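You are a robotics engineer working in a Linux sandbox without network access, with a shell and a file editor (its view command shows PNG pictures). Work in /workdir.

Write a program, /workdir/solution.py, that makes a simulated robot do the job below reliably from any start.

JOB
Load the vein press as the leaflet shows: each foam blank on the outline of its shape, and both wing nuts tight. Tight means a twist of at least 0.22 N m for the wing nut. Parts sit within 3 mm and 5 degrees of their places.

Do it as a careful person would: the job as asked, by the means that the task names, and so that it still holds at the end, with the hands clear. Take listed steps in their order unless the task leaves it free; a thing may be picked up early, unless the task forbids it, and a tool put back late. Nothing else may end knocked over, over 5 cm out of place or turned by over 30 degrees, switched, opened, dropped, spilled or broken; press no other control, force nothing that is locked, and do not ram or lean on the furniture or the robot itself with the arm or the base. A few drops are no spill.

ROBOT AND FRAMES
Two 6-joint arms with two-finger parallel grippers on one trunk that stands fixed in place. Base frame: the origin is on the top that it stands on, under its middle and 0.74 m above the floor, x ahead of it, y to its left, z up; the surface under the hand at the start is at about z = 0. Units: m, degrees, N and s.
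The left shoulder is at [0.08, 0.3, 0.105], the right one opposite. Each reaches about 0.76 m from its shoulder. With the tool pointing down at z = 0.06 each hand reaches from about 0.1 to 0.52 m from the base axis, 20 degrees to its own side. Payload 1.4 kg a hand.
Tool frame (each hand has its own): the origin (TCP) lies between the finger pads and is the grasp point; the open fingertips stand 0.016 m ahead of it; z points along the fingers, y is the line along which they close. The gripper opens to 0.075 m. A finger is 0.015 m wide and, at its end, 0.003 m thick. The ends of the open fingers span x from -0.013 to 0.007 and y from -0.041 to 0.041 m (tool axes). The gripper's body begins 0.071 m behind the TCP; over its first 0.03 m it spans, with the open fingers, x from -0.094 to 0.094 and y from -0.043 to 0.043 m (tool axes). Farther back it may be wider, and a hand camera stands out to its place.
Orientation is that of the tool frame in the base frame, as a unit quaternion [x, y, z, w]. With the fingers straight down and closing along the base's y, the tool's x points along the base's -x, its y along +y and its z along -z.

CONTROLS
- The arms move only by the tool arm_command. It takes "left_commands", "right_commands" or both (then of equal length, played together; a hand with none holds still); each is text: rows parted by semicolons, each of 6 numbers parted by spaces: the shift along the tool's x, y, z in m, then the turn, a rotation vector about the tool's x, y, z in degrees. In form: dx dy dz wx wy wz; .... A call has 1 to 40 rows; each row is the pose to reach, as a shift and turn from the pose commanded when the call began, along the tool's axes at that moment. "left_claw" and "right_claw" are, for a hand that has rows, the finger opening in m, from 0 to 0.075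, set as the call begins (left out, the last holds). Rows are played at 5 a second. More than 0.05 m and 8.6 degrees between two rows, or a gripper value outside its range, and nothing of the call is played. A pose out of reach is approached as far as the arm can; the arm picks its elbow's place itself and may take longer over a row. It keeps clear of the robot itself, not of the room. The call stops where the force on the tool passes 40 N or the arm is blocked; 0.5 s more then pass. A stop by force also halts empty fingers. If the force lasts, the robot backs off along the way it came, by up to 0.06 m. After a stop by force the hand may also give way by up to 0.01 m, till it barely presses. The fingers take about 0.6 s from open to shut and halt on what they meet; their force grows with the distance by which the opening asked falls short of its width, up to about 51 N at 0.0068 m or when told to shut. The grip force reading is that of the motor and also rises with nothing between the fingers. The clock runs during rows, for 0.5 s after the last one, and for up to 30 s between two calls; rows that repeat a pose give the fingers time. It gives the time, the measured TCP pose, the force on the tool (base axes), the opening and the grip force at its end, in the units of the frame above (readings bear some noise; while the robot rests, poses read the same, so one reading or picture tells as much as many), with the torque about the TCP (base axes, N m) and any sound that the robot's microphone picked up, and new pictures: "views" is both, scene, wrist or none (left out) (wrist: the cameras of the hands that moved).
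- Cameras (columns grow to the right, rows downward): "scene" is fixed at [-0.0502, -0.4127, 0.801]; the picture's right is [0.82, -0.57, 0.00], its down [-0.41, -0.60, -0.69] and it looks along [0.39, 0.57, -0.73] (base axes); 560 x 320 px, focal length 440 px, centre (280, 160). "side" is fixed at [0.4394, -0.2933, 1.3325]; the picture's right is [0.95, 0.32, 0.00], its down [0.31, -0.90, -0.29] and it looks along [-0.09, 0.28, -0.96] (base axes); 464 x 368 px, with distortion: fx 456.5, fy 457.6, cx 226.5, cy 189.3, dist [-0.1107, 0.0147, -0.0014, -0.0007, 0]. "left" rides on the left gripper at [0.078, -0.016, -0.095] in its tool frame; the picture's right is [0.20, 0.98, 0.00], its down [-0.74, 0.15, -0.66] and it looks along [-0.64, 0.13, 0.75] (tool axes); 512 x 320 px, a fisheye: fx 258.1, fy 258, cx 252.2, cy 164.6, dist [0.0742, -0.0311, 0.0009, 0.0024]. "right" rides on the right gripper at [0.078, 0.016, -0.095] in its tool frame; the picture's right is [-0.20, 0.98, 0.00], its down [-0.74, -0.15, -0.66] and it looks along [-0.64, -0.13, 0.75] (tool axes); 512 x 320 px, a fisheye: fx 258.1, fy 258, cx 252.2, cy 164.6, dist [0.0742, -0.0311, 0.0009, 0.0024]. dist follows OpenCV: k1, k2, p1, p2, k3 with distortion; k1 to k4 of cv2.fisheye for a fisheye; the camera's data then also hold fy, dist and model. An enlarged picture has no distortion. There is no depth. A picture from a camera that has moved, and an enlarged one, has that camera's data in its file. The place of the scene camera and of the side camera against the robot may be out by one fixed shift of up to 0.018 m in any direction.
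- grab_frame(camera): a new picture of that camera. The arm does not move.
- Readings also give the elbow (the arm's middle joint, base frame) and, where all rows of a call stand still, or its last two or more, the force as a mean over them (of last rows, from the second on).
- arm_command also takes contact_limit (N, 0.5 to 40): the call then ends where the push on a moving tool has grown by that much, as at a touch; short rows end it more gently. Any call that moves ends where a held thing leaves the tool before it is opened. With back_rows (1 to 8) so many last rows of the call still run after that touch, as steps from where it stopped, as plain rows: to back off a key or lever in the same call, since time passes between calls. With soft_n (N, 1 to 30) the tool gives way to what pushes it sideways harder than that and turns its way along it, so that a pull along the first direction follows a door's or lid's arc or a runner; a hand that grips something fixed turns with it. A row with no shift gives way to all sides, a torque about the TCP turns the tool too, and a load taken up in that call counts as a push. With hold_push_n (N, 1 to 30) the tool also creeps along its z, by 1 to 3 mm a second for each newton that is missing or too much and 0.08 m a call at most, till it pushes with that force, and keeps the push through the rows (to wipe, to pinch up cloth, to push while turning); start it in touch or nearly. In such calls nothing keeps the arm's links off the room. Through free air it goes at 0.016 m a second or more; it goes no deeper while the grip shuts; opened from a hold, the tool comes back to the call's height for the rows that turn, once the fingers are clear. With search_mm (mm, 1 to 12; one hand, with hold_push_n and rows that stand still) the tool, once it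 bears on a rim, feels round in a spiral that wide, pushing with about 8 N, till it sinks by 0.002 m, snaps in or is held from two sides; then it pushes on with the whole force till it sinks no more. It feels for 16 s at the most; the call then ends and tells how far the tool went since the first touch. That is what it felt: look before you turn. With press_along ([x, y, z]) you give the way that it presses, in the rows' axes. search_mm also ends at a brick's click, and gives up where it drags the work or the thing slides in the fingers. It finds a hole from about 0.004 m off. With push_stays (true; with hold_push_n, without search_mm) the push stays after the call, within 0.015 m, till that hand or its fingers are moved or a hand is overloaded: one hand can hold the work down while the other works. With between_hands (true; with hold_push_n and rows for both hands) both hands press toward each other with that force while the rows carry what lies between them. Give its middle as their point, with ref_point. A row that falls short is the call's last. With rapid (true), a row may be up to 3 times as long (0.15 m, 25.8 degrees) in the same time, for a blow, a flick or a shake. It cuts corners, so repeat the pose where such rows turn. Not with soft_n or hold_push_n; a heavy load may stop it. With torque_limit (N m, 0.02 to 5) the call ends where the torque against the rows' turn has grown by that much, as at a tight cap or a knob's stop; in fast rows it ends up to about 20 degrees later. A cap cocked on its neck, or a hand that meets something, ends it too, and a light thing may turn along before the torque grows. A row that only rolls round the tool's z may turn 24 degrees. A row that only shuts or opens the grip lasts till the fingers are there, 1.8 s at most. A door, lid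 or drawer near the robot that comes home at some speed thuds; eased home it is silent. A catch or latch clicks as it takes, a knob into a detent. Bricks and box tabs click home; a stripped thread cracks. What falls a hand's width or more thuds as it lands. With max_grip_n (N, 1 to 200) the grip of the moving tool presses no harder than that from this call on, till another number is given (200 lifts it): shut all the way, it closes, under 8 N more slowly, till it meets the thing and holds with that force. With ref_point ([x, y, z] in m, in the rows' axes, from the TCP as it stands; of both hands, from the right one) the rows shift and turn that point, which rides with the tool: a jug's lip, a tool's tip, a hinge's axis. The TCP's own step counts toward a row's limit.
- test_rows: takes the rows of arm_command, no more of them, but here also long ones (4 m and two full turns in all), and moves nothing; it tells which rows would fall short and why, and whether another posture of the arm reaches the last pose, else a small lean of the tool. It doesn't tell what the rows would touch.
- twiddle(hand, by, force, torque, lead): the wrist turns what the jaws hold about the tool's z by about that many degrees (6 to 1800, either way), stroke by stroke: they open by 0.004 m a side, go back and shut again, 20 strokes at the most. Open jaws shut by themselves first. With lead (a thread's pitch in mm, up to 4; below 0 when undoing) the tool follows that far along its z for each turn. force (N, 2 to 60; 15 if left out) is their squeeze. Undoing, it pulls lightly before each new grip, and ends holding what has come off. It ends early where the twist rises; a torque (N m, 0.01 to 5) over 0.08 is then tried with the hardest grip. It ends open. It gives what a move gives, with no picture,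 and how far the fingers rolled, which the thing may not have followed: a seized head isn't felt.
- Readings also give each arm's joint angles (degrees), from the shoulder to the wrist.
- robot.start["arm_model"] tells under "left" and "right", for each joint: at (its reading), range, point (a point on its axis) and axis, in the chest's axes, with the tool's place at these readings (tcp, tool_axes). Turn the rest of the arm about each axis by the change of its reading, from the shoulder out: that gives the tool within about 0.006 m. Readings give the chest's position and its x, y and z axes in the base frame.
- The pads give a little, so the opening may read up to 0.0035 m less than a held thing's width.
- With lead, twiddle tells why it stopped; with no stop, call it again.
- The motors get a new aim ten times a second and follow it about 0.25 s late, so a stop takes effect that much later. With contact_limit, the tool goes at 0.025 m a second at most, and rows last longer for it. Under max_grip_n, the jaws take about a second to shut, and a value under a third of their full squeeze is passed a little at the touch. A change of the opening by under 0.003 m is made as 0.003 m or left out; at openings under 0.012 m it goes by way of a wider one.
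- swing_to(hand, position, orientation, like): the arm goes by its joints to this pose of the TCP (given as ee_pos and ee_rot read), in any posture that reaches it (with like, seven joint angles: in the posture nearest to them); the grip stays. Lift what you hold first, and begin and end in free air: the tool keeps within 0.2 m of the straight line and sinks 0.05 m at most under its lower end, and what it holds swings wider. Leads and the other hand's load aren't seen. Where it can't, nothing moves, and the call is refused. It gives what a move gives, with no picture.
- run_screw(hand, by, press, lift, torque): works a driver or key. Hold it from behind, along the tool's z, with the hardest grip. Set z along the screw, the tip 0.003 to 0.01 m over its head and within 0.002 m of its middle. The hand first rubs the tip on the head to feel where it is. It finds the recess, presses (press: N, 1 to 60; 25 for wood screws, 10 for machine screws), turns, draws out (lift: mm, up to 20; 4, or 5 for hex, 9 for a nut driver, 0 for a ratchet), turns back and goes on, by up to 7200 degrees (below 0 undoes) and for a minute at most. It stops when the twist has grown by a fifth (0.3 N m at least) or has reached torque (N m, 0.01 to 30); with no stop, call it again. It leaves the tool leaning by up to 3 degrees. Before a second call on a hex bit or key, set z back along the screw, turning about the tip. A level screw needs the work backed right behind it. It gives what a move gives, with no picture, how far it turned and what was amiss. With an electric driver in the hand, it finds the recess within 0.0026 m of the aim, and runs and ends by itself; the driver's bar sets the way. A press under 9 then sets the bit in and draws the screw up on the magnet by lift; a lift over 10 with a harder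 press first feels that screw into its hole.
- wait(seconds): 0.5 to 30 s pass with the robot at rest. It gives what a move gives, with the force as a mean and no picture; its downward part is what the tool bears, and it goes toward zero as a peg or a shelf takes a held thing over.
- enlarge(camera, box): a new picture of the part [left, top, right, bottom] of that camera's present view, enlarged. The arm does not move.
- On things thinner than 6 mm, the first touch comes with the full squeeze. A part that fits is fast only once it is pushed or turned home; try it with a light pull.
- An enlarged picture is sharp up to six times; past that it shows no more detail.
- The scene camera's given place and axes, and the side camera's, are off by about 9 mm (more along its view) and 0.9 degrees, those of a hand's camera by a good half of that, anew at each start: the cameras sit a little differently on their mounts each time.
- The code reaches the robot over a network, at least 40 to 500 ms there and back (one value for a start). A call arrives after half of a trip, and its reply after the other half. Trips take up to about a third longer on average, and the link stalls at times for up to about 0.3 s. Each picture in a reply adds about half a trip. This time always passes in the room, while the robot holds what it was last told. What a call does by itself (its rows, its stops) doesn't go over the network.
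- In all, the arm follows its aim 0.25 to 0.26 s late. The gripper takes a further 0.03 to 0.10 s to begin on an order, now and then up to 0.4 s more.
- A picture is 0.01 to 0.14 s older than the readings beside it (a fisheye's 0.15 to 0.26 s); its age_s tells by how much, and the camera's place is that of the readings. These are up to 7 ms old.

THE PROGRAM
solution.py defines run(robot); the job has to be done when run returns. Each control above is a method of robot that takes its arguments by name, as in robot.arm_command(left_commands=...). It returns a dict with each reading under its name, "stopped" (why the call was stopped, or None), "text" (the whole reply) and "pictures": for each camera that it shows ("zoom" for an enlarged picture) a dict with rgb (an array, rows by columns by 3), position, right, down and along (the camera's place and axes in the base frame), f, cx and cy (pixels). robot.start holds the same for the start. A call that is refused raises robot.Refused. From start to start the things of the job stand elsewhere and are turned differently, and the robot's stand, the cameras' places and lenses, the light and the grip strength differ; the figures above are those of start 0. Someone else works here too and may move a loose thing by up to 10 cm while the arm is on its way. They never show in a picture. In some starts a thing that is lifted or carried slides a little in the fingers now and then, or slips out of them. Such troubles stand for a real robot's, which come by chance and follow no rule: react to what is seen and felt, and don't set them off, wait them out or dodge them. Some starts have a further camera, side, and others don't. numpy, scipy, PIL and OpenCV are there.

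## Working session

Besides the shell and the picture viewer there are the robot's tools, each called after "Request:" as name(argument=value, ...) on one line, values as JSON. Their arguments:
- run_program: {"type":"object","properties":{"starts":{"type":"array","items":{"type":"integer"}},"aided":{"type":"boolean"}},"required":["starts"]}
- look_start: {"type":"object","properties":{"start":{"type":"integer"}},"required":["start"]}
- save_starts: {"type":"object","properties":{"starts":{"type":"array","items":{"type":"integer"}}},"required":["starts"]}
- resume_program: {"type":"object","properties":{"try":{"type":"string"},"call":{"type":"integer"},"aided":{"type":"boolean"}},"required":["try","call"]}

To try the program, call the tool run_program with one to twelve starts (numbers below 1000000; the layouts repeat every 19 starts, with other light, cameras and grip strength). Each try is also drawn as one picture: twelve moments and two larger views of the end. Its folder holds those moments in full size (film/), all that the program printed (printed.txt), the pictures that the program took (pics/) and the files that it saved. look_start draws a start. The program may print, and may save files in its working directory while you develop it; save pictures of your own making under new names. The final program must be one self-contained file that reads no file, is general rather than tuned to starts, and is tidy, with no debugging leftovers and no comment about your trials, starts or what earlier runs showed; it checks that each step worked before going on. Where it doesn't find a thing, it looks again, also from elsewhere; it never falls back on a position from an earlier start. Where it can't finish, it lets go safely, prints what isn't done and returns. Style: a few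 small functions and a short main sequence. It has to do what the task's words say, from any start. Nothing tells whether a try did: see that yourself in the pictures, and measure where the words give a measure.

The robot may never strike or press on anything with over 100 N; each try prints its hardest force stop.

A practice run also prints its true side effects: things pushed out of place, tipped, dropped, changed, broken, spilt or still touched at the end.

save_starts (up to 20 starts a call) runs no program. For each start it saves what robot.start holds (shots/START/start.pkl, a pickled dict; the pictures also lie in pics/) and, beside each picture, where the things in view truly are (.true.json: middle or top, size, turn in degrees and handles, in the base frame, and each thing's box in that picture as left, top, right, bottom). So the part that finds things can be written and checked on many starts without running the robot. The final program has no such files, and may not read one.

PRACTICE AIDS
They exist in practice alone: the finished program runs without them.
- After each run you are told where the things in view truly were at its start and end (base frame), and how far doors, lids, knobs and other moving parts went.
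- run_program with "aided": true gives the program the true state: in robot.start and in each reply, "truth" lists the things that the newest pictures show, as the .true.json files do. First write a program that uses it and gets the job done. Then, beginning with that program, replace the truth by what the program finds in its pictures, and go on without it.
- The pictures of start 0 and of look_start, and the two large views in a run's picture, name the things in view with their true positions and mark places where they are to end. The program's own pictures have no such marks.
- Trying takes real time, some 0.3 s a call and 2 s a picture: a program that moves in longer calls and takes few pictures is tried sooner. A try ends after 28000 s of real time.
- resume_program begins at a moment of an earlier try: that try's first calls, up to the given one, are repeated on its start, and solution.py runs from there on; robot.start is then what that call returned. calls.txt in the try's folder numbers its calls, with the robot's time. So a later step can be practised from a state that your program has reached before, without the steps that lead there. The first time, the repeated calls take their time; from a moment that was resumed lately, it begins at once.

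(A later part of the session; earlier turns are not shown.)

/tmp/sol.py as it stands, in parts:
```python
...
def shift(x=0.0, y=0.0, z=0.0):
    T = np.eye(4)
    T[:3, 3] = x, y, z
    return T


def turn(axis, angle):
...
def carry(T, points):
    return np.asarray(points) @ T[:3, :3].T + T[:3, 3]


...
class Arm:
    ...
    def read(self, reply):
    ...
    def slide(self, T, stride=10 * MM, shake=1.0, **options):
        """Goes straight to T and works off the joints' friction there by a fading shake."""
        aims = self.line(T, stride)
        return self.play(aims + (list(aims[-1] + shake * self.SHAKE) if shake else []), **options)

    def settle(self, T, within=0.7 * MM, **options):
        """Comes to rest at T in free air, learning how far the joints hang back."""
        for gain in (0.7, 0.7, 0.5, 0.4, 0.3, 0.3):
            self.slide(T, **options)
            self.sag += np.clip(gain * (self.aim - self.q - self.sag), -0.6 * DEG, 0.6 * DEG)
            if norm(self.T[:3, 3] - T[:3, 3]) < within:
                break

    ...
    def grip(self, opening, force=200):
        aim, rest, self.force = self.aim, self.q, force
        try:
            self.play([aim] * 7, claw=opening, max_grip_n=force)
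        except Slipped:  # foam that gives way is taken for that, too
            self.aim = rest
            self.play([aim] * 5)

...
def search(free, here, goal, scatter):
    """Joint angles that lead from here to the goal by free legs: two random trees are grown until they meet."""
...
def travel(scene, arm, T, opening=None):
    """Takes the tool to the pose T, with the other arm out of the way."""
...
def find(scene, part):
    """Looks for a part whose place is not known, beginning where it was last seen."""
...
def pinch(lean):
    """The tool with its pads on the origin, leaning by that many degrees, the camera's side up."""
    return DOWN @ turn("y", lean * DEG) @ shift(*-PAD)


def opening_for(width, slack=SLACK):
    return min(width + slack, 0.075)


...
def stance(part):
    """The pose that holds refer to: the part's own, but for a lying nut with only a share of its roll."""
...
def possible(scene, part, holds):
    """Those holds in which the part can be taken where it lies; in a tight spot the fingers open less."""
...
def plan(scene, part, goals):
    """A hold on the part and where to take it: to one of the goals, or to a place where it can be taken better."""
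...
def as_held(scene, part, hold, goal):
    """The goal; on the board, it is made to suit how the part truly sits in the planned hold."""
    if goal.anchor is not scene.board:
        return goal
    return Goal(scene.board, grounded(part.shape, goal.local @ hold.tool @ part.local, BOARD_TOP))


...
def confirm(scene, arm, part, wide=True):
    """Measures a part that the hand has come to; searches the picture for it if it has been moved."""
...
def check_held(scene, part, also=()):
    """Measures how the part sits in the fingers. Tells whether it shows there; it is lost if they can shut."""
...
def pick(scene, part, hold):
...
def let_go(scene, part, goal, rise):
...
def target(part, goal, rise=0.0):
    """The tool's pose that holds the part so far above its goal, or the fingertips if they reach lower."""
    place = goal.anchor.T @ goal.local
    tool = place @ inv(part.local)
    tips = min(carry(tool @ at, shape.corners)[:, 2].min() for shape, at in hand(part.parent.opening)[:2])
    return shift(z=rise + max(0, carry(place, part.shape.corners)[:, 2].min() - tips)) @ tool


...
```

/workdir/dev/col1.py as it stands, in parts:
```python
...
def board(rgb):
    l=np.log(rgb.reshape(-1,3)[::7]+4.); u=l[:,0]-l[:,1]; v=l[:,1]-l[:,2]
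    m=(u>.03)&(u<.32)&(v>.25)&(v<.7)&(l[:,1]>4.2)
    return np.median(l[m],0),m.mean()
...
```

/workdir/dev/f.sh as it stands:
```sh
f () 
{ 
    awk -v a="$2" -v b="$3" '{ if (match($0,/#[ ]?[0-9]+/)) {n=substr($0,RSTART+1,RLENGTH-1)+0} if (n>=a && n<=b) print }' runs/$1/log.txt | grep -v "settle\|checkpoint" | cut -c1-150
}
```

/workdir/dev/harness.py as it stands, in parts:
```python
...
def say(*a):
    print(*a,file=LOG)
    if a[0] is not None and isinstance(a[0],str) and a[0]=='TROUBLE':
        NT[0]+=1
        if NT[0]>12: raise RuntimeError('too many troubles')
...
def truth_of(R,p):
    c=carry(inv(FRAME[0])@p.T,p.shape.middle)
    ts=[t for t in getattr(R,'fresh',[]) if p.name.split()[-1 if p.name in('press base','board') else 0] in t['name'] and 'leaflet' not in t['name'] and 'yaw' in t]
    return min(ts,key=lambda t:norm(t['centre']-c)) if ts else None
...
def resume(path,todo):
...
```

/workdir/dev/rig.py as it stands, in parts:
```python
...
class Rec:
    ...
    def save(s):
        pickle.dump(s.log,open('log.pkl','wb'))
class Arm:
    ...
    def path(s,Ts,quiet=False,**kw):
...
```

```bash
cd /workdir; . dev/f.sh; f 042_start22 70 275 | cut -c1-140 | grep -v "board q\|press base q\| wide \(teal\|cream\|petal\|wing\|washer\|blue\|clamp\)\|q1.00" | head -70
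```

```text
placed [ 0.  -0.1  0.1  0.2 -0.6 -0.1]
plan leaf blank left 3.0 [ 29.5 167.5  -2.6  -7.6   0.2  12.5] teal mould
gripped 0.0461 9.1 [-0.1 -0.1 -0.1 -0.3  1.2 -1.2]
   #84 l zoom leaf blank q0.59 moved [ 0.  0. -0. -0.  0. -0.] err [0.6 0.4 0.9 2.5]
   #86 l zoom leaf blank q0.65 moved [ 2.  -1.2 -0.8  0.1  0.1 -0.2] err [1.5 3.2 2.2 0.4]
TROUBLE out of reach
   #87 l zoom leaf blank q0.61 moved [ 0.8 -0.2 -0.4  0.7 -0.1 -0.7] err [ 1.4  2.6  1.4 -0. ]
   #91 l zoom leaf blank q0.52 moved [-0.  0.  0.  0. -0. -0.] err [0.8 1.3 1.2 0.2]
   #93 l zoom leaf blank q0.54 moved [-0.  0.  0. -0.  0. -0.] err [0.7 2.1 1.4 0.2]
   #95 l zoom leaf blank q0.58 moved [ 0.  0.  0.  0.  0. -0.] err [0.4 1.4 1.1 0.8]
placed [ 0.1  0.5  0.2  2.  -0.2  0.9]
plan leaf blank left 5.699999999999999 [ 29.5 167.5  -2.6  -7.6   0.2  17. ] teal mould
gripped 0.0439 6.7 [-0.2 -0.   0.1 -0.2  0.1 -1.2]
TROUBLE out of reach
   #122 l zoom leaf blank q0.99 moved [-1.3 -1.7 -1.8  4.1  0.4 -3.6] err [-0.9 -2.2  0.8  0.9]
  # 123 arm_command stopped in row 3 (left hand): the held thing left the tool; the commanded pose is now the measured one 
TROUBLE stopped in row 3 (left hand): the held thing left the tool; the commanded pose is now the measured one
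   #124 l zoom leaf blank q0.05 moved [-0.  0.  0.  0. -0.  0.] err [38.7 13.2 47.5 73.4]
plan leaf blank left 4.699999999999999 [-177.3   31.3    0.    -8.4    0.5   16. ] teal mould
   #140 l zoom leaf blank q0.98 moved [ 0.1  0.   0.1  0.  -0.   0.5] err [-3.2 -2.5 -0.6  0.8]
   #143 l zoom leaf blank q0.98 moved [-0.   0.   0.1 -0.  -0.7  0.2] err [-3.2 -2.5 -0.5  0.8]
gripped 0.0444 4.7 [ 0.2  0.1  0.1  0.5  0.2 -1.3]
  # 147 arm_command stopped in row 3 (left hand): the held thing left the tool; the commanded pose is now the measured one 
TROUBLE stopped in row 3 (left hand): the held thing left the tool; the commanded pose is now the measured one
   #148 l zoom leaf blank q0.67 moved [ 2.3 -9.3  0.   9.8 -1.5 -3.1] err [-10.7  -0.2  14.4   5.3]
plan leaf blank right 7.699999999999999 [ 26.1 148.   -7.  -11.4   1.6  17.4] teal mould
gripped 0.0406 0.0 [ 0.1 -0.1  0.  -1.8 -0.4 -2. ]
   #172 r zoom leaf blank q0.01 moved [-0. -0.  0.  0.  0.  0.] err [ 0.2 -0.6 33.   1.9]
TROUBLE the leaf blank is not in the hand
plan leaf blank right 8.5 [ 26.1 148.   -7.  -11.4   1.6  17.4] teal mould
   #191 r zoom leaf blank q0.99 moved [-0.2 -0.1 -0.  -0.4 -0.   0.2] err [-1.4 -0.4 -2.2 -0.1]
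  # 194 arm_command stopped in row 4 (right hand): the held thing left the tool; the commanded pose is now the measured one 
gripped 0.0398 0.1 [ 0.2 -0.1  0.  -0.1 -0.  -1.1]
   #197 r zoom leaf blank q0.02 moved [ 0.  0. -0.  0. -0. -0.] err [10.5  1.6 34.7  9. ]
TROUBLE the leaf blank is not in the hand
plan leaf blank left 2.0 [-177.3   31.3    0.    -8.4    0.5   11.5] teal mould
   #214 l zoom leaf blank q0.98 moved [ 0.1  0.4  0.  -0.  -0.   0.1] err [-0.7 -1.2 -2.1  0.6]
   #218 l zoom leaf blank q0.98 moved [-0.3  0.   0.   0.2 -1.  -0.2] err [-0.7 -1.2 -2.1  0.6]
gripped 0.0462 4.5 [ 0.  -0.1 -0.1 -0.1  0.8 -1.3]
   #228 l zoom leaf blank q0.79 moved [ 1.1 -1.9 -1.9  0.4 -0.6  4.7] err [-2.3 -0.5  5.2  0.9]
   #235 l zoom leaf blank q0.82 moved [ 0.3 -0.  -0.2 -0.3 -0.  -0.7] err [0.6 3.1 4.3 0. ]
   #239 l zoom leaf blank q0.78 moved [ 0.2 -0.2  0.1 -0.2  0.1 -0.2] err [0.6 3.4 3.7 0.2]
   #239 l zoom teal mould q0.99 moved [-0.  0. -0.  0.  0. -0.] err [-0.4  0.3 -0.1  0.2]
   #245 l zoom leaf blank q0.81 moved [-0.3 -0.2 -0.3  0.1 -0.   0.1] err [-0.1  2.6  2.3 -0.1]
   #245 l zoom teal mould q0.99 moved [-0.  0. -0.  0. -0.  0.] err [-0.3  0.3 -0.1  0.2]
   #246 REPORT leaf blank believed [ 0.2 -3.  35.3 -0.1  0.5] true [-2.3 -2.8 33.   0.  11. ]
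   #254 l zoom leaf blank q0.81 moved [-0.3  0.  -0.1 -0.  -0.  -0.1] err [-0.   3.1  2.1  0.3]
   #254 l zoom teal mould q0.99 moved [-0.  0. -0. -0. -0. -0.] err [-0.3  0.3 -0.1  0.2]
   #255 REPORT leaf blank believed [ 0.7 -3.1 35.1  0.3  0.5] true [-2.3 -2.8 33.   0.  11. ]
   #259 l zoom leaf blank q0.98 moved [-0.   0.2  0.1  0.1 -0.1  0.5] err [ 0.   2.7 -0.2  0.8]
placed [-0.   0.2  1.8 -2.2 -1.5  0.5]
plan leaf blank left 2.6999999999999997 [-180.     0.     0.    -8.5    0.    16. ] teal mould
   #264 l zoom leaf blank q0.98 moved [-0.   0.  -0.3 -0.1 -0.1  0.5] err [-0.2  3.  -0.   0.6]
   #266 l zoom leaf blank q0.96 moved [ 0.  -0.1 -0.1  0.4  0.7  0.6] err [-0.2  3.   0.1  0.6]
gripped 0.0439 5.8 [ 0.   0.1  0.1 -0.2  0.2 -0.8]
   #271 l zoom leaf blank q0.99 moved [-0.9 -0.6 -0.2 -0.3 -0.6 -0.2] err [-0.1  3.4  1.6 -0.2]
```

```bash
cd /workdir; python3 - <<'EOF'
import glob,re,collections
import numpy as np
D=collections.defaultdict(list)
for f in sorted(glob.glob('runs/04[0-2]*/log.txt')):
    L=open(f).read().split('\n'); kind=None
    for i,l in enumerate(L):
        if l.startswith('plan'):
            v=[float(x) for x in re.search(r'\[(.*)\]',l).group(1).split()]
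            kind=l.split()[1]
            if kind=='wing': kind+= '-ends' if abs(v[5]-6.5)<.1 else '-tips' if l.endswith('board') and abs(v[3])<.1 and abs(v[4])>3 else '-up'
            if kind in('leaf','petal'): kind+='-flat' if v[5]>15 else '-stand'
        if l.startswith('gripped'):
            v=[float(x) for x in re.search(r'\[(.*)\]',l).group(1).split()]
            nxt=[x for x in L[i+1:] if x.startswith(('plan','TROUBLE','placed'))]
            bad=nxt and nxt[0].startswith('TROUBLE') and ('left the' in nxt[0] or 'in the hand' in nxt[0])
            D[kind].append('%.1f%s'%(v[5],'!' if bad else ''))
for k,v in D.items(): print(k,' '.join(v[:60]))
EOF
```

```text
teal -0.6 0.2 -0.3 0.2 -0.6 0.3 0.5 0.1 -0.1 -0.3 -0.9 -0.4 -2.2
leaf-stand 0.3 -1.7 -1.0! 0.5 0.1 -0.1 -2.2 -1.2 -1.3 -1.4 0.2 -0.5 -1.3 -0.8
cream -1.0 -0.8 -0.9 -1.4 -1.5 -0.4 -1.2 1.6 -0.6 0.3 -1.0 -1.7 -1.4
petal-stand -0.4 0.4 -0.4 0.1 -0.3 -2.3 -2.7 0.9 -1.4 0.2 -0.0 -0.3 1.0
blue -0.9 -1.0 -0.4 -0.7 -0.8 -1.1! 0.4 -0.3 -0.7 -0.3! -0.1 0.4 0.0 -0.4 -0.5
clamp -0.3 -0.8 -0.6 -0.3 -1.2 -1.3 -1.0 -1.3 -0.0 -0.3 -1.3 -1.3 -1.0 -1.5 -0.6 0.9
washer 0.4 -1.1 -0.3 -1.6 -0.4 -0.2 -0.5 -1.2 -0.2 -1.8 -0.7 -1.2 -0.9 -0.3 -0.4 2.1 -1.3 1.2 0.4 1.5 -0.2 -1.8 -0.4 -1.7 -0.1 -0.4
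wing-tips -1.8 -0.3 -1.7 -1.1! -1.3 -2.6 -1.2 -3.7 -3.4 -2.6 -2.1 -1.4 -0.9 -1.2 -3.4 -3.3 -1.6 -1.7
wing-up -1.2 -0.5 -0.3 -0.5 0.4 -1.1 -0.6 -0.9 -1.0 0.6 -0.4 -0.4 -1.5 0.3 0.1 0.9 -1.4 0.2 -0.4 0.1 0.1 -0.8 -0.8
leaf-flat -0.9 -0.5 -1.2 -1.3! -2.0! -1.1! -0.8 -2.0! -1.7! -3.3! -3.7! -1.1
wing-ends -1.8 0.3 -1.1 -1.6 -0.6! 0.2 -0.5 0.8 -0.3 -0.6 -0.5 -0.9 -0.6 -0.0 -0.2 -0.0 0.3 -0.0 0.0 0.3 -1.4 -1.9 -0.7 -0.1 0.1 -0.6 -1.3 -0.8 -0.3 -1.8 -0.5 -0.6 0.1 -0.9 -0.7 -1.4 -0.9 -0.3 0.2 -0.3 0.2 -0.6 0.2 -0.2 -0.6 -0.1 -1.4
petal-flat -1.8
```

```bash
cd /workdir; . dev/f.sh; f 042_start22 272 330 | cut -c1-140 | grep "leaf\|placed" | head; f 042_start22 29 82 | grep leaf | cut -c1-140;  cat dev/mont.py | head -20; cd runs/042_start22/ov; python3 /workdir/dev/mont.py 3 1 0084.jpg 0245.jpg 0264.jpg
```

```text
   #277 l zoom leaf blank q0.99 moved [-0.  -0.1  0.1  0.   0.  -0. ] err [0.9 1.8 1.1 0.1]
   #282 l zoom leaf blank q1.00 moved [ 0.2  0.   0.   0.  -0.   0.1] err [0.5 1.9 0.6 0. ]
   #288 l zoom leaf blank q0.98 moved [-0.3 -0.3 -0.   0.2  0.1  0.4] err [0.7 2.2 1.  0. ]
   #289 REPORT leaf blank believed [ 2.1 -1.  31.   0.   0.3] true [-0.  0. 30.  0.  1.]
   #293 l zoom leaf blank q0.95 moved [ 0.   0.1 -0.3 -0.4 -0.9  0.7] err [0.9 2.1 0.9 0.2]
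placed [-0.1  0.6  0.3  0.4  0.4  1.5]
   leaf blank (array([312.,  -9.,  17.]), -88, 0.0, array([ 0.1, -0.3, -0.5,  0.1]))
plan leaf blank left 3.0 [ 29.5 167.5  -2.6  -7.6   0.2  12.5] teal mould
   #75 l zoom leaf blank q1.00 moved [-0.   0.   0.   0.   0.1  0.4] err [ 0.9  0.3 -1.3  0.4]
   #77 l zoom leaf blank q1.00 moved [ 0.   0.1  0.1 -0.7  0.6  0.2] err [ 0.9  0.4 -1.3  0.4]
import sys
from PIL import Image, ImageDraw
def mont(files,out,cols=3,scale=1):
    ims=[Image.open(f).convert('RGB') for f in files]
    if scale!=1: ims=[i.resize((int(i.width*scale),int(i.height*scale)),Image.LANCZOS) for i in ims]
    w=max(i.width for i in ims);h=max(i.height for i in ims)
    W=Image.new('RGB',(w*min(cols,len(ims)),h*((len(ims)+cols-1)//cols)))
    for k,(i,f) in enumerate(zip(ims,files)):
        ImageDraw.Draw(i).text((3,3),f.split('/')[-1][:-4],fill='yellow')
        W.paste(i,(w*(k%cols),h*(k//cols)))
    W.save(out)
if __name__=='__main__':
    mont(sys.argv[3:],'/tmp/v.png',int(sys.argv[1]),float(sys.argv[2]))
```

View /tmp/v.png

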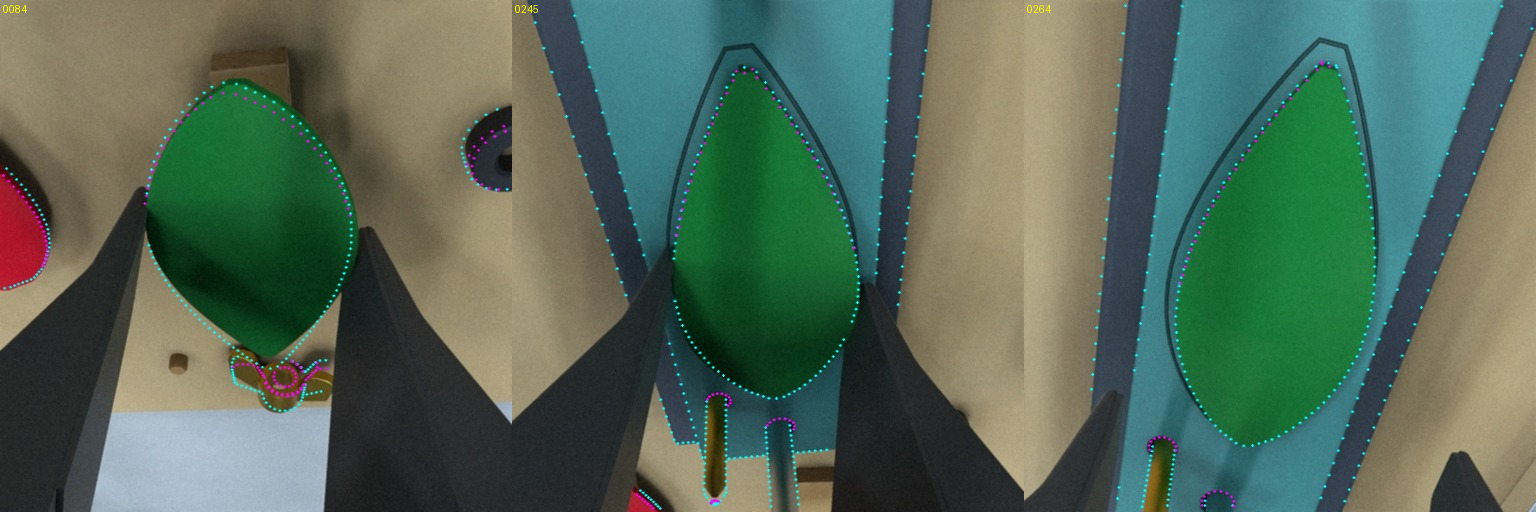

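```bash
cd /workdir; grep checkpoint runs/042_start37/log.txt | head -3; cat > solution.py <<'EOF'
import sys; sys.path.insert(0,'/workdir/dev')
import harness
from harness import *
def mk(arm,part,yaw,lean,flip):
    tips=carry(pinch(lean),FINGERS[0].corners)[:,2].min()
    return Hold(0,arm,shift(-7*MM,0,-tips)@turn('z',(yaw+flip)*DEG)@pinch(lean),44*MM,np.eye(4))
def pick2(scene,part,hold,press,squeeze,force):
    arm=hold.arm
    above=lambda rise: shift(z=rise)@stance(part)@hold.tool
    travel(scene,arm,above(HOVER),opening_for(hold.width,hold.slack))
    scene.lay(part,part.T); confirm(scene,arm,part)
    arm.settle(above(17*MM),3*MM); confirm(scene,arm,part,False)
    arm.settle(above(4*MM),1*MM,shake=.8)
    arm.slide(above(0),shake=.7)
    zs=[(arm.T[2,3]-above(0)[2,3])/MM]
    for d in press:
        arm.slide(above(-d*MM),shake=0); zs.append((arm.T[2,3]-above(0)[2,3])/MM)
    lifted=above(HOVER); goal=Goal(scene.board,inv(scene.board.T)@part.T); z0=above(0)[2,3]
    part.put(part.T,3,2,arm)
    arm.grip(hold.width-squeeze*MM,force)
    say('RES z',np.array(zs),round((arm.T[2,3]-z0)/MM,1),'open',arm.opening,arm.reply['left_grasp_force'])
    try: arm.slide(lifted,shake=0)
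    except Slipped: say('RES slipped'); arm.slide(lifted,shake=0)
    try:
        ok=check_held(scene,part); t=truth_of(arm.robot,part)
        say('RES held',ok,t['centre'],t['tilt'])
        arm.slide(lifted,shake=1); arm.robot.grab_frame(camera='left'); t=truth_of(arm.robot,part); say('RES shaken',t['centre'],t['tilt'])
        arm.slide(target(part,goal,1*MM),shake=0); let_go(scene,part,goal,HOVER); confirm(scene,arm,part)
    except Trouble as e:
        say('RES lost',e); arm.grip(.06); find(scene,part)
def todo(scene):
    part=scene.leaf; arm=scene.arms[0]
    hold,goal=plan(scene,part,[Goal(scene.teal,shift(z=14*MM))]); pick(scene,part,hold); put(scene,part,as_held(scene,part,hold,goal))
    for press,squeeze,force in (((3,6),4,6),((),4,6),((3,6),2.5,4)):
      for yaw,lean in ((0,0),(10,0),(0,-10),(0,-25),(0,15),(-10,0)):
        hs=possible(scene,part,[mk(arm,part,yaw,lean,f) for f in (0,180)])
        say('RES try',yaw,lean,press,squeeze,force,len(hs))
        if hs:
            try: pick2(scene,part,hs[0],press,squeeze,force)
            except Trouble as e: say('RES trouble',e); find(scene,part)
run=resume('/workdir/runs/042_start37/teal1.pkl',todo)
EOF
```

```text
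== checkpoint survey call 29 t 68.9
== checkpoint teal1 call 71 t 155.4
== checkpoint trouble109 call 109 t 236.7
```

Request:
resume_program(try="042_start37", call=71, aided=true)

```text
start 37: the program ran to its end; ended at 759 s after 369 calls; force stops 0; side effects: none; picture: runs/043_start37/film.png
truly, at the start (base frame, m): press base middle [0.332, 0.151, 0.056], turned 176.0 degrees; teal mould middle [0.355, 0.315, 0.016], turned -90.0 degrees; foam leaf blank middle [0.363, -0.071, 0.019], turned -90.0 degrees; cream mould middle [0.45, 0.315, 0.016], turned -90.0 degrees; foam petal blank middle [0.275, -0.07, 0.019], turned -90.0 degrees; blue mould middle [0.221, 0.389, 0.016], turned 154.0 degrees; clamp bar middle [0.465, 0.115, 0.016], turned 92.0 degrees; thick washer middle [0.4, 0.036, 0.014], turned 87.0 degrees; thick washer middle [0.428, -0.099, 0.014], turned -21.0 degrees; wing nut middle [0.328, -0.204, 0.018], turned 159.0 degrees; wing nut middle [0.189, 0.072, 0.008], turned -9.0 degrees; red plug middle [0.376, -0.409, 0.007], turned -90.0 degrees; red plug middle [0.376, -0.481, 0.007], turned -90.0 degrees; press work board middle [0.35, 0.1, 0.009], turned -90.0 degrees; red lead middle [0.267, -0.445, 0.003]; white plug middle [0.376, -0.558, 0.007], turned -90.0 degrees
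truly, at the end (base frame, m): press base middle [0.332, 0.151, 0.056], turned 176.0 degrees; teal mould middle [0.332, 0.151, 0.03], turned 176.0 degrees; foam leaf blank middle [0.272, 0.009, 0.011], turned 7.0 degrees; cream mould middle [0.45, 0.315, 0.016], turned -90.0 degrees; foam petal blank middle [0.275, -0.07, 0.019], turned -90.0 degrees; blue mould middle [0.221, 0.389, 0.016], turned 154.0 degrees; clamp bar middle [0.465, 0.115, 0.016], turned 92.0 degrees; thick washer middle [0.4, 0.036, 0.014], turned 87.0 degrees; thick washer middle [0.428, -0.099, 0.014], turned -21.0 degrees; wing nut middle [0.326, -0.203, 0.017], turned 159.0 degrees; wing nut middle [0.189, 0.072, 0.008], turned -9.0 degrees; press work board middle [0.35, 0.1, 0.009], turned -90.0 degrees; red lead middle [0.267, -0.445, 0.003]; red plug middle [0.376, -0.409, 0.007], turned -90.0 degrees; red plug middle [0.376, -0.481, 0.007], turned -90.0 degrees; white plug middle [0.376, -0.558, 0.007], turned -90.0 degrees
```

```bash
cd /workdir; grep "^RES\|Error\|END\|left the tool" runs/043_start37/log.txt | sed 's/^RES //; s/.*left the tool.*/LEFT/' | tr '\n' '|' | sed 's/|try/\ntry/g' | cut -c1-260
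```

```text
try 0 0 (3, 6) 4 6 1|z [ 0.9  0.8 -0.1] 0.0 open 0.0439 7.8|held True [0.272, 0.028, 0.048] 1|shaken [0.271, 0.029, 0.054] 1
try 10 0 (3, 6) 4 6 2|z [0.6 0.4 0.2] 0.3 open 0.0441 3.2|held True [0.273, 0.031, 0.046] 1|shaken [0.273, 0.03, 0.053] 1
try 0 -10 (3, 6) 4 6 1|z [1.  0.6 0.5] 0.6 open 0.0439 5.6|held True [0.274, 0.028, 0.047] 1|shaken [0.273, 0.027, 0.054] 0
try 0 -25 (3, 6) 4 6 1|z [0.9 0.7 0.6] 0.5 open 0.0439 5.6|held True [0.272, 0.028, 0.046] 2|shaken [0.271, 0.025, 0.053] 1
try 0 15 (3, 6) 4 6 1|z [1.6 1.3 0.8] 1.0 open 0.0426 7.7|LEFT|slipped|lost the leaf blank is not in the hand
try -10 0 (3, 6) 4 6 1|z [0.8 0.6 0.4] 0.3 open 0.0443 5.4|held True [0.274, 0.022, 0.045] 1|shaken [0.272, 0.022, 0.052] 1
try 0 0 () 4 6 1|z [0.6] 0.6 open 0.0439 6.2|held True [0.272, 0.022, 0.046] 1|shaken [0.271, 0.022, 0.052] 1
try 10 0 () 4 6 2|z [0.7] 2.2 open 0.0428 7.8|LEFT|slipped|lost the leaf blank is not in the hand
try 0 -10 () 4 6 1|z [0.4] 0.5 open 0.0439 5.7|held True [0.271, 0.023, 0.046] 1|shaken [0.27, 0.022, 0.053] 0
try 0 -25 () 4 6 1|z [1.3] 1.3 open 0.0437 9.5|held True [0.271, 0.021, 0.046] 1|shaken [0.27, 0.02, 0.051] 1
try 0 15 () 4 6 2|z [1.5] 2.4 open 0.0418 5.3|LEFT|slipped|lost the leaf blank is not in the hand
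try -10 0 () 4 6 1|z [0.8] 0.8 open 0.0446 5.6|held True [0.271, 0.017, 0.045] 1|shaken [0.27, 0.017, 0.052] 1
try 0 0 (3, 6) 2.5 4 2|z [1.2 1.  0.5] 0.5 open 0.0439 5.9|held True [0.271, 0.017, 0.046] 1|shaken [0.271, 0.016, 0.053] 0
try 10 0 (3, 6) 2.5 4 2|z [0.8 0.6 0.4] 0.3 open 0.0445 5.7|held True [0.272, 0.014, 0.046] 1|shaken [0.273, 0.014, 0.053] 1
try 0 -10 (3, 6) 2.5 4 1|z [1.4 1.3 1.3] 1.2 open 0.0435 5.7|LEFT|slipped|lost the leaf blank is not in the hand
try 0 -25 (3, 6) 2.5 4 1|z [0.7 0.5 0.4] 0.5 open 0.0439 6.8|held True [0.273, 0.013, 0.047] 1|shaken [0.273, 0.011, 0.053] 0
try 0 15 (3, 6) 2.5 4 2|z [0.9 0.6 0.5] 0.7 open 0.0429 4.1|LEFT|slipped|lost the leaf blank is not in the hand
try -10 0 (3, 6) 2.5 4 1|z [0.7 0.5 0.3] 0.3 open 0.0446 3.2|held True [0.272, 0.01, 0.045] 1|shaken [0.272, 0.009, 0.052] 0|END calls 440 t 758.9 real 352|
```

```bash
cd /workdir; . dev/f.sh; f 042_start27 880 1312 | grep -v "board q\|press base q" | cut -c1-120 | sed 's/moved \[[^]]*\]//; s/\(\.[0-9][0-9]\)[0-9]*/\1/g' | awk '{printf "%s |", $0; if ($1=="stroke") print ""}' | sed 's/  */ /g' | cut -c1-200 | head -40
```

```text
 #893 l zoom wing nut q0.77 err [-0.2 0.1 0.3 0.6] |stroke -40 85.23 [-0.03, -0.07, 0.16] |
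 #911 l zoom wing nut q0.52 err [-0.1 0.1 0.1 -2.3] |TROUBLE the wing nut does not show on its post | #916 l zoom wing nut q0.87 err [-0.5 0.3 0.1 0.5] |stroke -180 84.58 [0.03, 0.18, 0.29] |
 #979 l zoom wing nut q0.79 err [-0.7 0.2 -0.2 0.9] |stroke -23 84.81 [-0.08, -0.01, 0.34] |
 #993 l zoom wing nut q0.79 err [-0.8 0.3 -0.2 0.7] |stroke -19 84.83 [0.02, 0.07, 0.35] |
 #1006 l zoom wing nut q0.74 err [ 0.5 0.4 -0.2 -0.4] |stroke -19 84.81 [0.0, 0.18, 0.35] |
 #1019 l zoom wing nut q0.78 err [ 0.5 0.4 -0.2 -0.2] |stroke -19 84.86 [0.03, 0.17, 0.3] |
 #1032 l zoom wing nut q0.77 err [-0.8 0.5 -0.1 0.7] |stroke -19 84.90 [0.02, 0.06, 0.35] |
 #1045 l zoom wing nut q0.78 err [ 0.5 0.5 -0.2 -0.3] |stroke -19 84.88 [-0.04, -0.07, 0.31] |
 #1058 l zoom wing nut q0.79 err [ 0.5 0.6 -0. -0.3] |stroke -19 84.99 [-0.04, -0.11, 0.32] |
 #1071 l zoom wing nut q0.78 err [-0.8 0.6 -0.1 0.7] |stroke -20 84.95 [0.05, 0.06, 0.32] |
 #1085 l zoom wing nut q0.78 err [-0.6 0.6 -0.1 -0.3] |stroke -19 84.95 [-0.06, -0.16, 0.28] |
 #1098 l zoom wing nut q0.78 err [-0.5 0.6 -0.1 -0.3] |stroke -20 84.95 [-0.05, -0.12, 0.39] |
 #1111 l zoom wing nut q0.77 err [-0.5 0.7 -0.1 -0.3] |stroke -19 84.97 [0.01, -0.02, 0.3] |
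 #1124 l zoom wing nut q0.78 err [-0.5 0.7 0. -0.2] |stroke -20 85.04 [-0.08, -0.1, 0.37] |
 #1137 l zoom wing nut q0.79 err [-0.6 0.7 0. -0.3] |stroke -18 85.06 [-0.02, -0.05, 0.34] |
 #1150 l zoom wing nut q0.77 err [-0.5 0.7 0. -0.4] |stroke -19 85.05 [-0.05, 0.02, 0.36] |
 #1163 l zoom wing nut q0.78 err [-0.5 0.7 0. -0.3] |stroke -19 85.04 [0.0, -0.11, 0.31] |
 #1176 l zoom wing nut q0.74 err [-0.6 0.7 0. -0.3] |stroke -19 85.03 [0.03, 0.06, 0.34] |
 #1189 l zoom wing nut q0.77 err [-0.5 0.7 -0. -0.3] |stroke -19 85.02 [0.03, 0.12, 0.33] |
 #1202 l zoom wing nut q0.77 err [-0.6 0.7 0. -0.4] |stroke -19 85.05 [-0.03, 0.0, 0.37] |
 #1215 l zoom wing nut q0.78 err [-0.5 0.7 -0. -0.3] |stroke -19 85.01 [-0.01, 0.0, 0.42] |
 #1228 l zoom wing nut q0.79 err [-0.6 0.7 -0. -0.2] |stroke -19 85.00 [0.03, -0.06, 0.33] |
 #1241 l zoom wing nut q0.79 err [-0.5 0.7 -0. -0.3] |stroke -20 85.02 [-0.06, -0.14, 0.27] |
 #1254 l zoom wing nut q0.78 err [-0.6 0.7 -0. -0.3] |stroke -19 85.01 [0.02, -0.01, 0.34] |
 #1267 l zoom wing nut q0.78 err [-0.6 0.8 -0. -0.3] |stroke -19 85.03 [0.0, -0.05, 0.3] |
TROUBLE the wing nut does not get tight | #1281 l zoom wing nut q0.77 err [-0.5 0.4 -0.3 -0.3] |stroke -21 84.67 [0.1, -0.1, 0.56] |
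 #1298 l zoom wing nut q0.76 err [-1. -0.1 0.4 -0.2] |stroke -22 84.48 [0.14, 0.07, 0.54] |
END calls 1312 t 2189.8 real 1708 |
```

```bash
cd /workdir; for r in runs/041* runs/042*; do echo $r; python3 - $r/log.txt <<'EOF'
import sys,re
import numpy as np
L=open(sys.argv[1]).read().split('\n'); o=[]
num=lambda s:np.array([float(x) for x in s.split()])
for i,l in enumerate(L):
    m=re.search(r'REPORT (\w+).*believed \[(.*)\] true \[(.*)\]',l)
    if m and m.group(1) not in('leaf','petal') and L[i+1].startswith('down'):
        b,t=num(m.group(2)),num(m.group(3)); n=0; hs=[]
        for x in L[i+1:]:
            if not x.startswith('down'): break
            a=re.search(r'\[(.*?)\]',x).group(1)
            if np.abs(num(a)).max()>0: hs.append(x.split()[1])
        o.append('%s(%.1f,%.1f,%.1f)%s'%(m.group(1)[:2],*(t-b)[:3],'~%d@%s'%(len(hs),hs[0]) if hs else ''))
print('  ',' '.join(o))
EOF
done; . dev/f.sh; f 042_start33 50 80 | cut -c1-120 | grep "down\|REPORT\|TROU"
```

```text
runs/041_start25
   te(-1.4,1.0,0.0)~1@43 cr(-0.5,-0.6,-0.1) bl(-0.2,-1.1,-0.2)~3@9 cl(-0.5,-1.1,1.1) wa(0.8,-1.9,-2.9) wa(1.2,-3.0,-3.7)~1@9
runs/041_start26
   te(0.6,-0.6,0.0) cr(0.0,0.3,-0.2) bl(-0.7,0.7,0.1) cl(-1.0,0.4,0.8) wa(1.2,0.3,-3.7) wa(0.6,-1.0,-3.4)
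runs/042_start22
   te(0.5,-0.1,1.1)~1@43 cr(-0.7,-0.1,0.2) bl(0.2,0.4,0.1)~4@9 cl(1.2,-0.5,0.9) wa(-1.3,1.8,-3.3) wa(-1.3,-2.4,-1.7)
runs/042_start27
   te(0.5,0.0,0.0) cr(-0.6,-0.9,-0.9) bl(-0.1,-1.8,0.7)~1@37 cl(-1.2,0.3,1.3) wa(1.1,-0.9,-2.3) wa(0.8,0.2,-2.1)
runs/042_start28
   te(-0.3,0.3,0.2) cr(0.7,-0.2,0.0) bl(0.1,-1.3,0.1) cl(1.1,-0.8,1.7) wa(3.8,-0.4,-3.6)~9@9 wa(-0.5,3.1,-2.7)~4@9
runs/042_start32
   te(-1.7,-0.7,0.8) cr(1.1,0.0,1.3) bl(-2.0,0.3,0.1)~6@37 cl(-0.1,-0.5,-0.3) wa(-1.1,1.4,-4.5) wa(-0.2,0.5,-2.1)
runs/042_start33
   te(0.1,-0.6,-6.2)~6@-4 te(-0.9,1.1,-3.1) cr(0.2,1.2,-0.4) bl(0.8,0.0,0.1) cl(0.2,0.1,0.2) wa(2.0,0.3,-2.9) wa(1.6,3.7,-6.4)~3@9
runs/042_start37
   te(1.0,0.2,0.8) cr(0.5,0.2,1.1) bl(0.1,-0.1,0.3) cl(0.7,-0.9,1.0) wa(0.1,2.4,-1.4) wa(2.2,2.3,-5.0)
   #66 REPORT teal mould believed [  0.9   0.6 106.2   0.    0.3] true [  1.   0. 100.   0.   1.]
down 72 [0. 0.] [-0.   0.1 -0.1 -0.4 -0.  -0.4] [0.0, 0.0, -0.9]
down 58 [0. 0.] [-0.1  0.   0.1 -0.3 -0.4 -0.2] [-0.3, 0.4, -0.7]
down 44 [0. 0.] [-0.2 -0.2  0.1 -0.3  0.7 -0.7] [0.6, -0.2, -1.8]
down 30 [0. 0.] [ 0.1 -0.2 -0.1  0.   0.  -0.5] [-1.1, 0.1, -3.0]
down 16 [0. 0.] [-0.2 -0.1 -0.2 -0.6  0.2 -0.6] [-1.0, 0.2, -2.2]
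down -2 [0. 0.] [-0.5 -0.4 -0.2 -1.8 -0.  -8. ] [-0.5, -0.2, 2.3]
down -4 [2.5 0. ] [-0.2 -0.2  0.1 -1.6  0.7 -9.3] [0.4, -0.6, 3.2]
down -4 [1.3 2.2] [-0.4 -0.5  0.1 -0.8  0.7 -9.3] [0.6, 0.0, 4.5]
down -4 [-1.2  2.2] [-0.5 -0.5  0.  -0.8 -0.5 -9.5] [1.3, -1.5, 5.3]
down -4 [-2.5  0. ] [-0.8 -0.5  0.2 -2.6 -1.  -9.3] [1.4, -0.7, 4.7]
down -4 [-1.3 -2.2] [-0.5 -0.   0.  -2.9 -0.7 -9.2] [0.9, -0.8, 4.7]
down -4 [ 1.3 -2.2] [-0.4 -0.  -0.2 -2.9 -0.1 -8.8] [0.0, 0.3, 3.6]
TROUBLE the teal mould does not go down its posts
```

```bash
cd /workdir; grep -n "zoom washer\|REPORT washer" runs/042_start33/log.txt | tail -14 | cut -c1-130
```

```text
255:   #329 l zoom washer q1.00 moved [-0.3  0.8 -0.  -1.1 -0.3  0.9] err [-2.2 -0.3  1.8 63.2]
259:   #335 l zoom washer q0.99 moved [ 0.2  0.4  0.1 -0.2 -0.1  0.3] err [-0.5  2.3  2.7 63. ]
264:   #339 l zoom washer q0.99 moved [ 0.2  0.3  0.1 -0.2 -0.   0.2] err [-0.8  3.   3.4 63. ]
267:   #341 REPORT washer believed [-70.   -0.3 102.9   0.1   0.1] true [-68.   0. 100. 117.   1.]
272:   #346 REPORT washer believed [-71.5   1.   81.8   0.2   0.3] true [-70.   1.  80. 117.   1.]
273:   #350 l zoom washer q0.99 moved [-0.   0.   0.  -0.   0.   0.2] err [-0.3  0.3  0.6 63. ]
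277:   #354 r zoom washer q0.96 moved [ 0.  -0.   1.5 -0.4  0.1  0.7] err [ -1.2  -1.   -0.7 -41.8]
279:   #356 r zoom washer q1.00 moved [-0.1  0.   1.6 -1.  -0.   0.8] err [ -1.4  -1.   -0.5 -44. ]
282:   #365 r zoom washer q1.00 moved [ 0.2 -0.6 -0.  -0.1  0.4  0.3] err [ -2.2  -2.3  -0.2 -45. ]
288:   #371 r zoom washer q1.00 moved [ 0.2 -0.2  0.   0.1  0.  -0.1] err [ -2.3   0.6   4.2 -44.1]
293:   #379 r zoom washer q0.94 moved [ 0.1 -0.   0.   0.  -0.  -0. ] err [ -3.8   0.5   6.5 -44.1]
296:   #386 REPORT washer believed [ 69.4   0.3 104.4  80.    0.4] true [ 71.   4.  98. -56.   1.]
302:   #395 REPORT washer believed [69.  -0.5 83.  80.2  0.5] true [ 70.   1.  79. -56.   1.]
304:   #399 r zoom washer q0.64 moved [ 0.1  0.   0.1 -0.2  0.1  0.7] err [  1.9  -0.6   0.7 -43.9]
```

```bash
cd /workdir/runs/042_start33; python3 - <<'EOF'
from PIL import Image
W=Image.new('RGB',(1536,512))
for k,n in enumerate(('0339','0356','0379')):
    W.paste(Image.open('ov/%s.jpg'%n).crop((106,106,406,406)).resize((512,512),Image.LANCZOS),(512*k,0))
W.save('/tmp/v.png')
EOF
. /workdir/dev/f.sh; cd /workdir; f 042_start33 351 386 | cut -c1-130
```

```text
   #354 r zoom washer q0.96 moved [ 0.  -0.   1.5 -0.4  0.1  0.7] err [ -1.2  -1.   -0.7 -41.8]
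   #356 r zoom washer q1.00 moved [-0.1  0.   1.6 -1.  -0.   0.8] err [ -1.4  -1.   -0.5 -44. ]
gripped 0.0202 52.1 [-0.2 -0.3  0.1 -1.2  1.1 -1.7]
   #365 r zoom washer q1.00 moved [ 0.2 -0.6 -0.  -0.1  0.4  0.3] err [ -2.2  -2.3  -0.2 -45. ]
   #368 r wide press base q0.78 moved [-0.3 -0.4 -0.4  1.8 -0.5 -4.1] err [-0.  0. -0.  0.]
   #368 r wide wing nut q0.52 moved [-0. -0.  0.  0.  0.  0.] err [ 0.2 -0.1 -0.5 -0. ]
   #369 r zoom press base q0.54 moved [-0.  0. -0.  0.  0. -0.] err [0. 0. 0. 0.]
   #370 r zoom press base q0.90 moved [ 0.1 -0.   0.4  0.1  0.9 -0.4] err [0. 0. 0. 0.]
   #371 r zoom washer q1.00 moved [ 0.2 -0.2  0.   0.1  0.  -0.1] err [ -2.3   0.6   4.2 -44.1]
   #371 r zoom press base q0.82 moved [ 0.  -0.  -0.8 -0.1 -0.7 -0.2] err [0. 0. 0. 0.]
   #377 r zoom press base q0.55 moved [ 0. -0. -0.  0. -0.  0.] err [0. 0. 0. 0.]
   #378 r zoom press base q0.91 moved [ 0.1 -0.2  0.2  0.5  1.7 -2.4] err [-0.  0.  0.  0.]
   #379 r zoom washer q0.94 moved [ 0.1 -0.   0.   0.  -0.  -0. ] err [ -3.8   0.5   6.5 -44.1]
   #379 r zoom press base q0.94 moved [-0.  -0.1 -0.2  0.5  0.7 -1.4] err [-0.  0.  0.  0.]
   #386 REPORT washer believed [ 69.4   0.3 104.4  80.    0.4] true [ 71.   4.  98. -56.   1.]
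down 10 [0. 0.] [ -1.5  -0.7   0.3  -3.3   0.5 -12.7] [-0.5, -0.9, 6.1]
down 9 [2. 0.] [ -1.4  -0.5   0.2  -4.7  -0.2 -12.9] [0.3, 0.8, 8.1]
down 9 [1.  1.7] [ -1.2  -0.6   0.2  -3.9   1.8 -12.2] [1.0, -0.3, 8.8]
down 9 [-1.   1.7] [ 0.7  0.5 -0.2  3.4  0.8  3.8] [-0.7, 0.8, 0.9]
down -2 [0. 0.] [-0.5 -0.2 -0.1 -0.4  0.7 -4.5] [-2.3, -2.9, 2.4]
```

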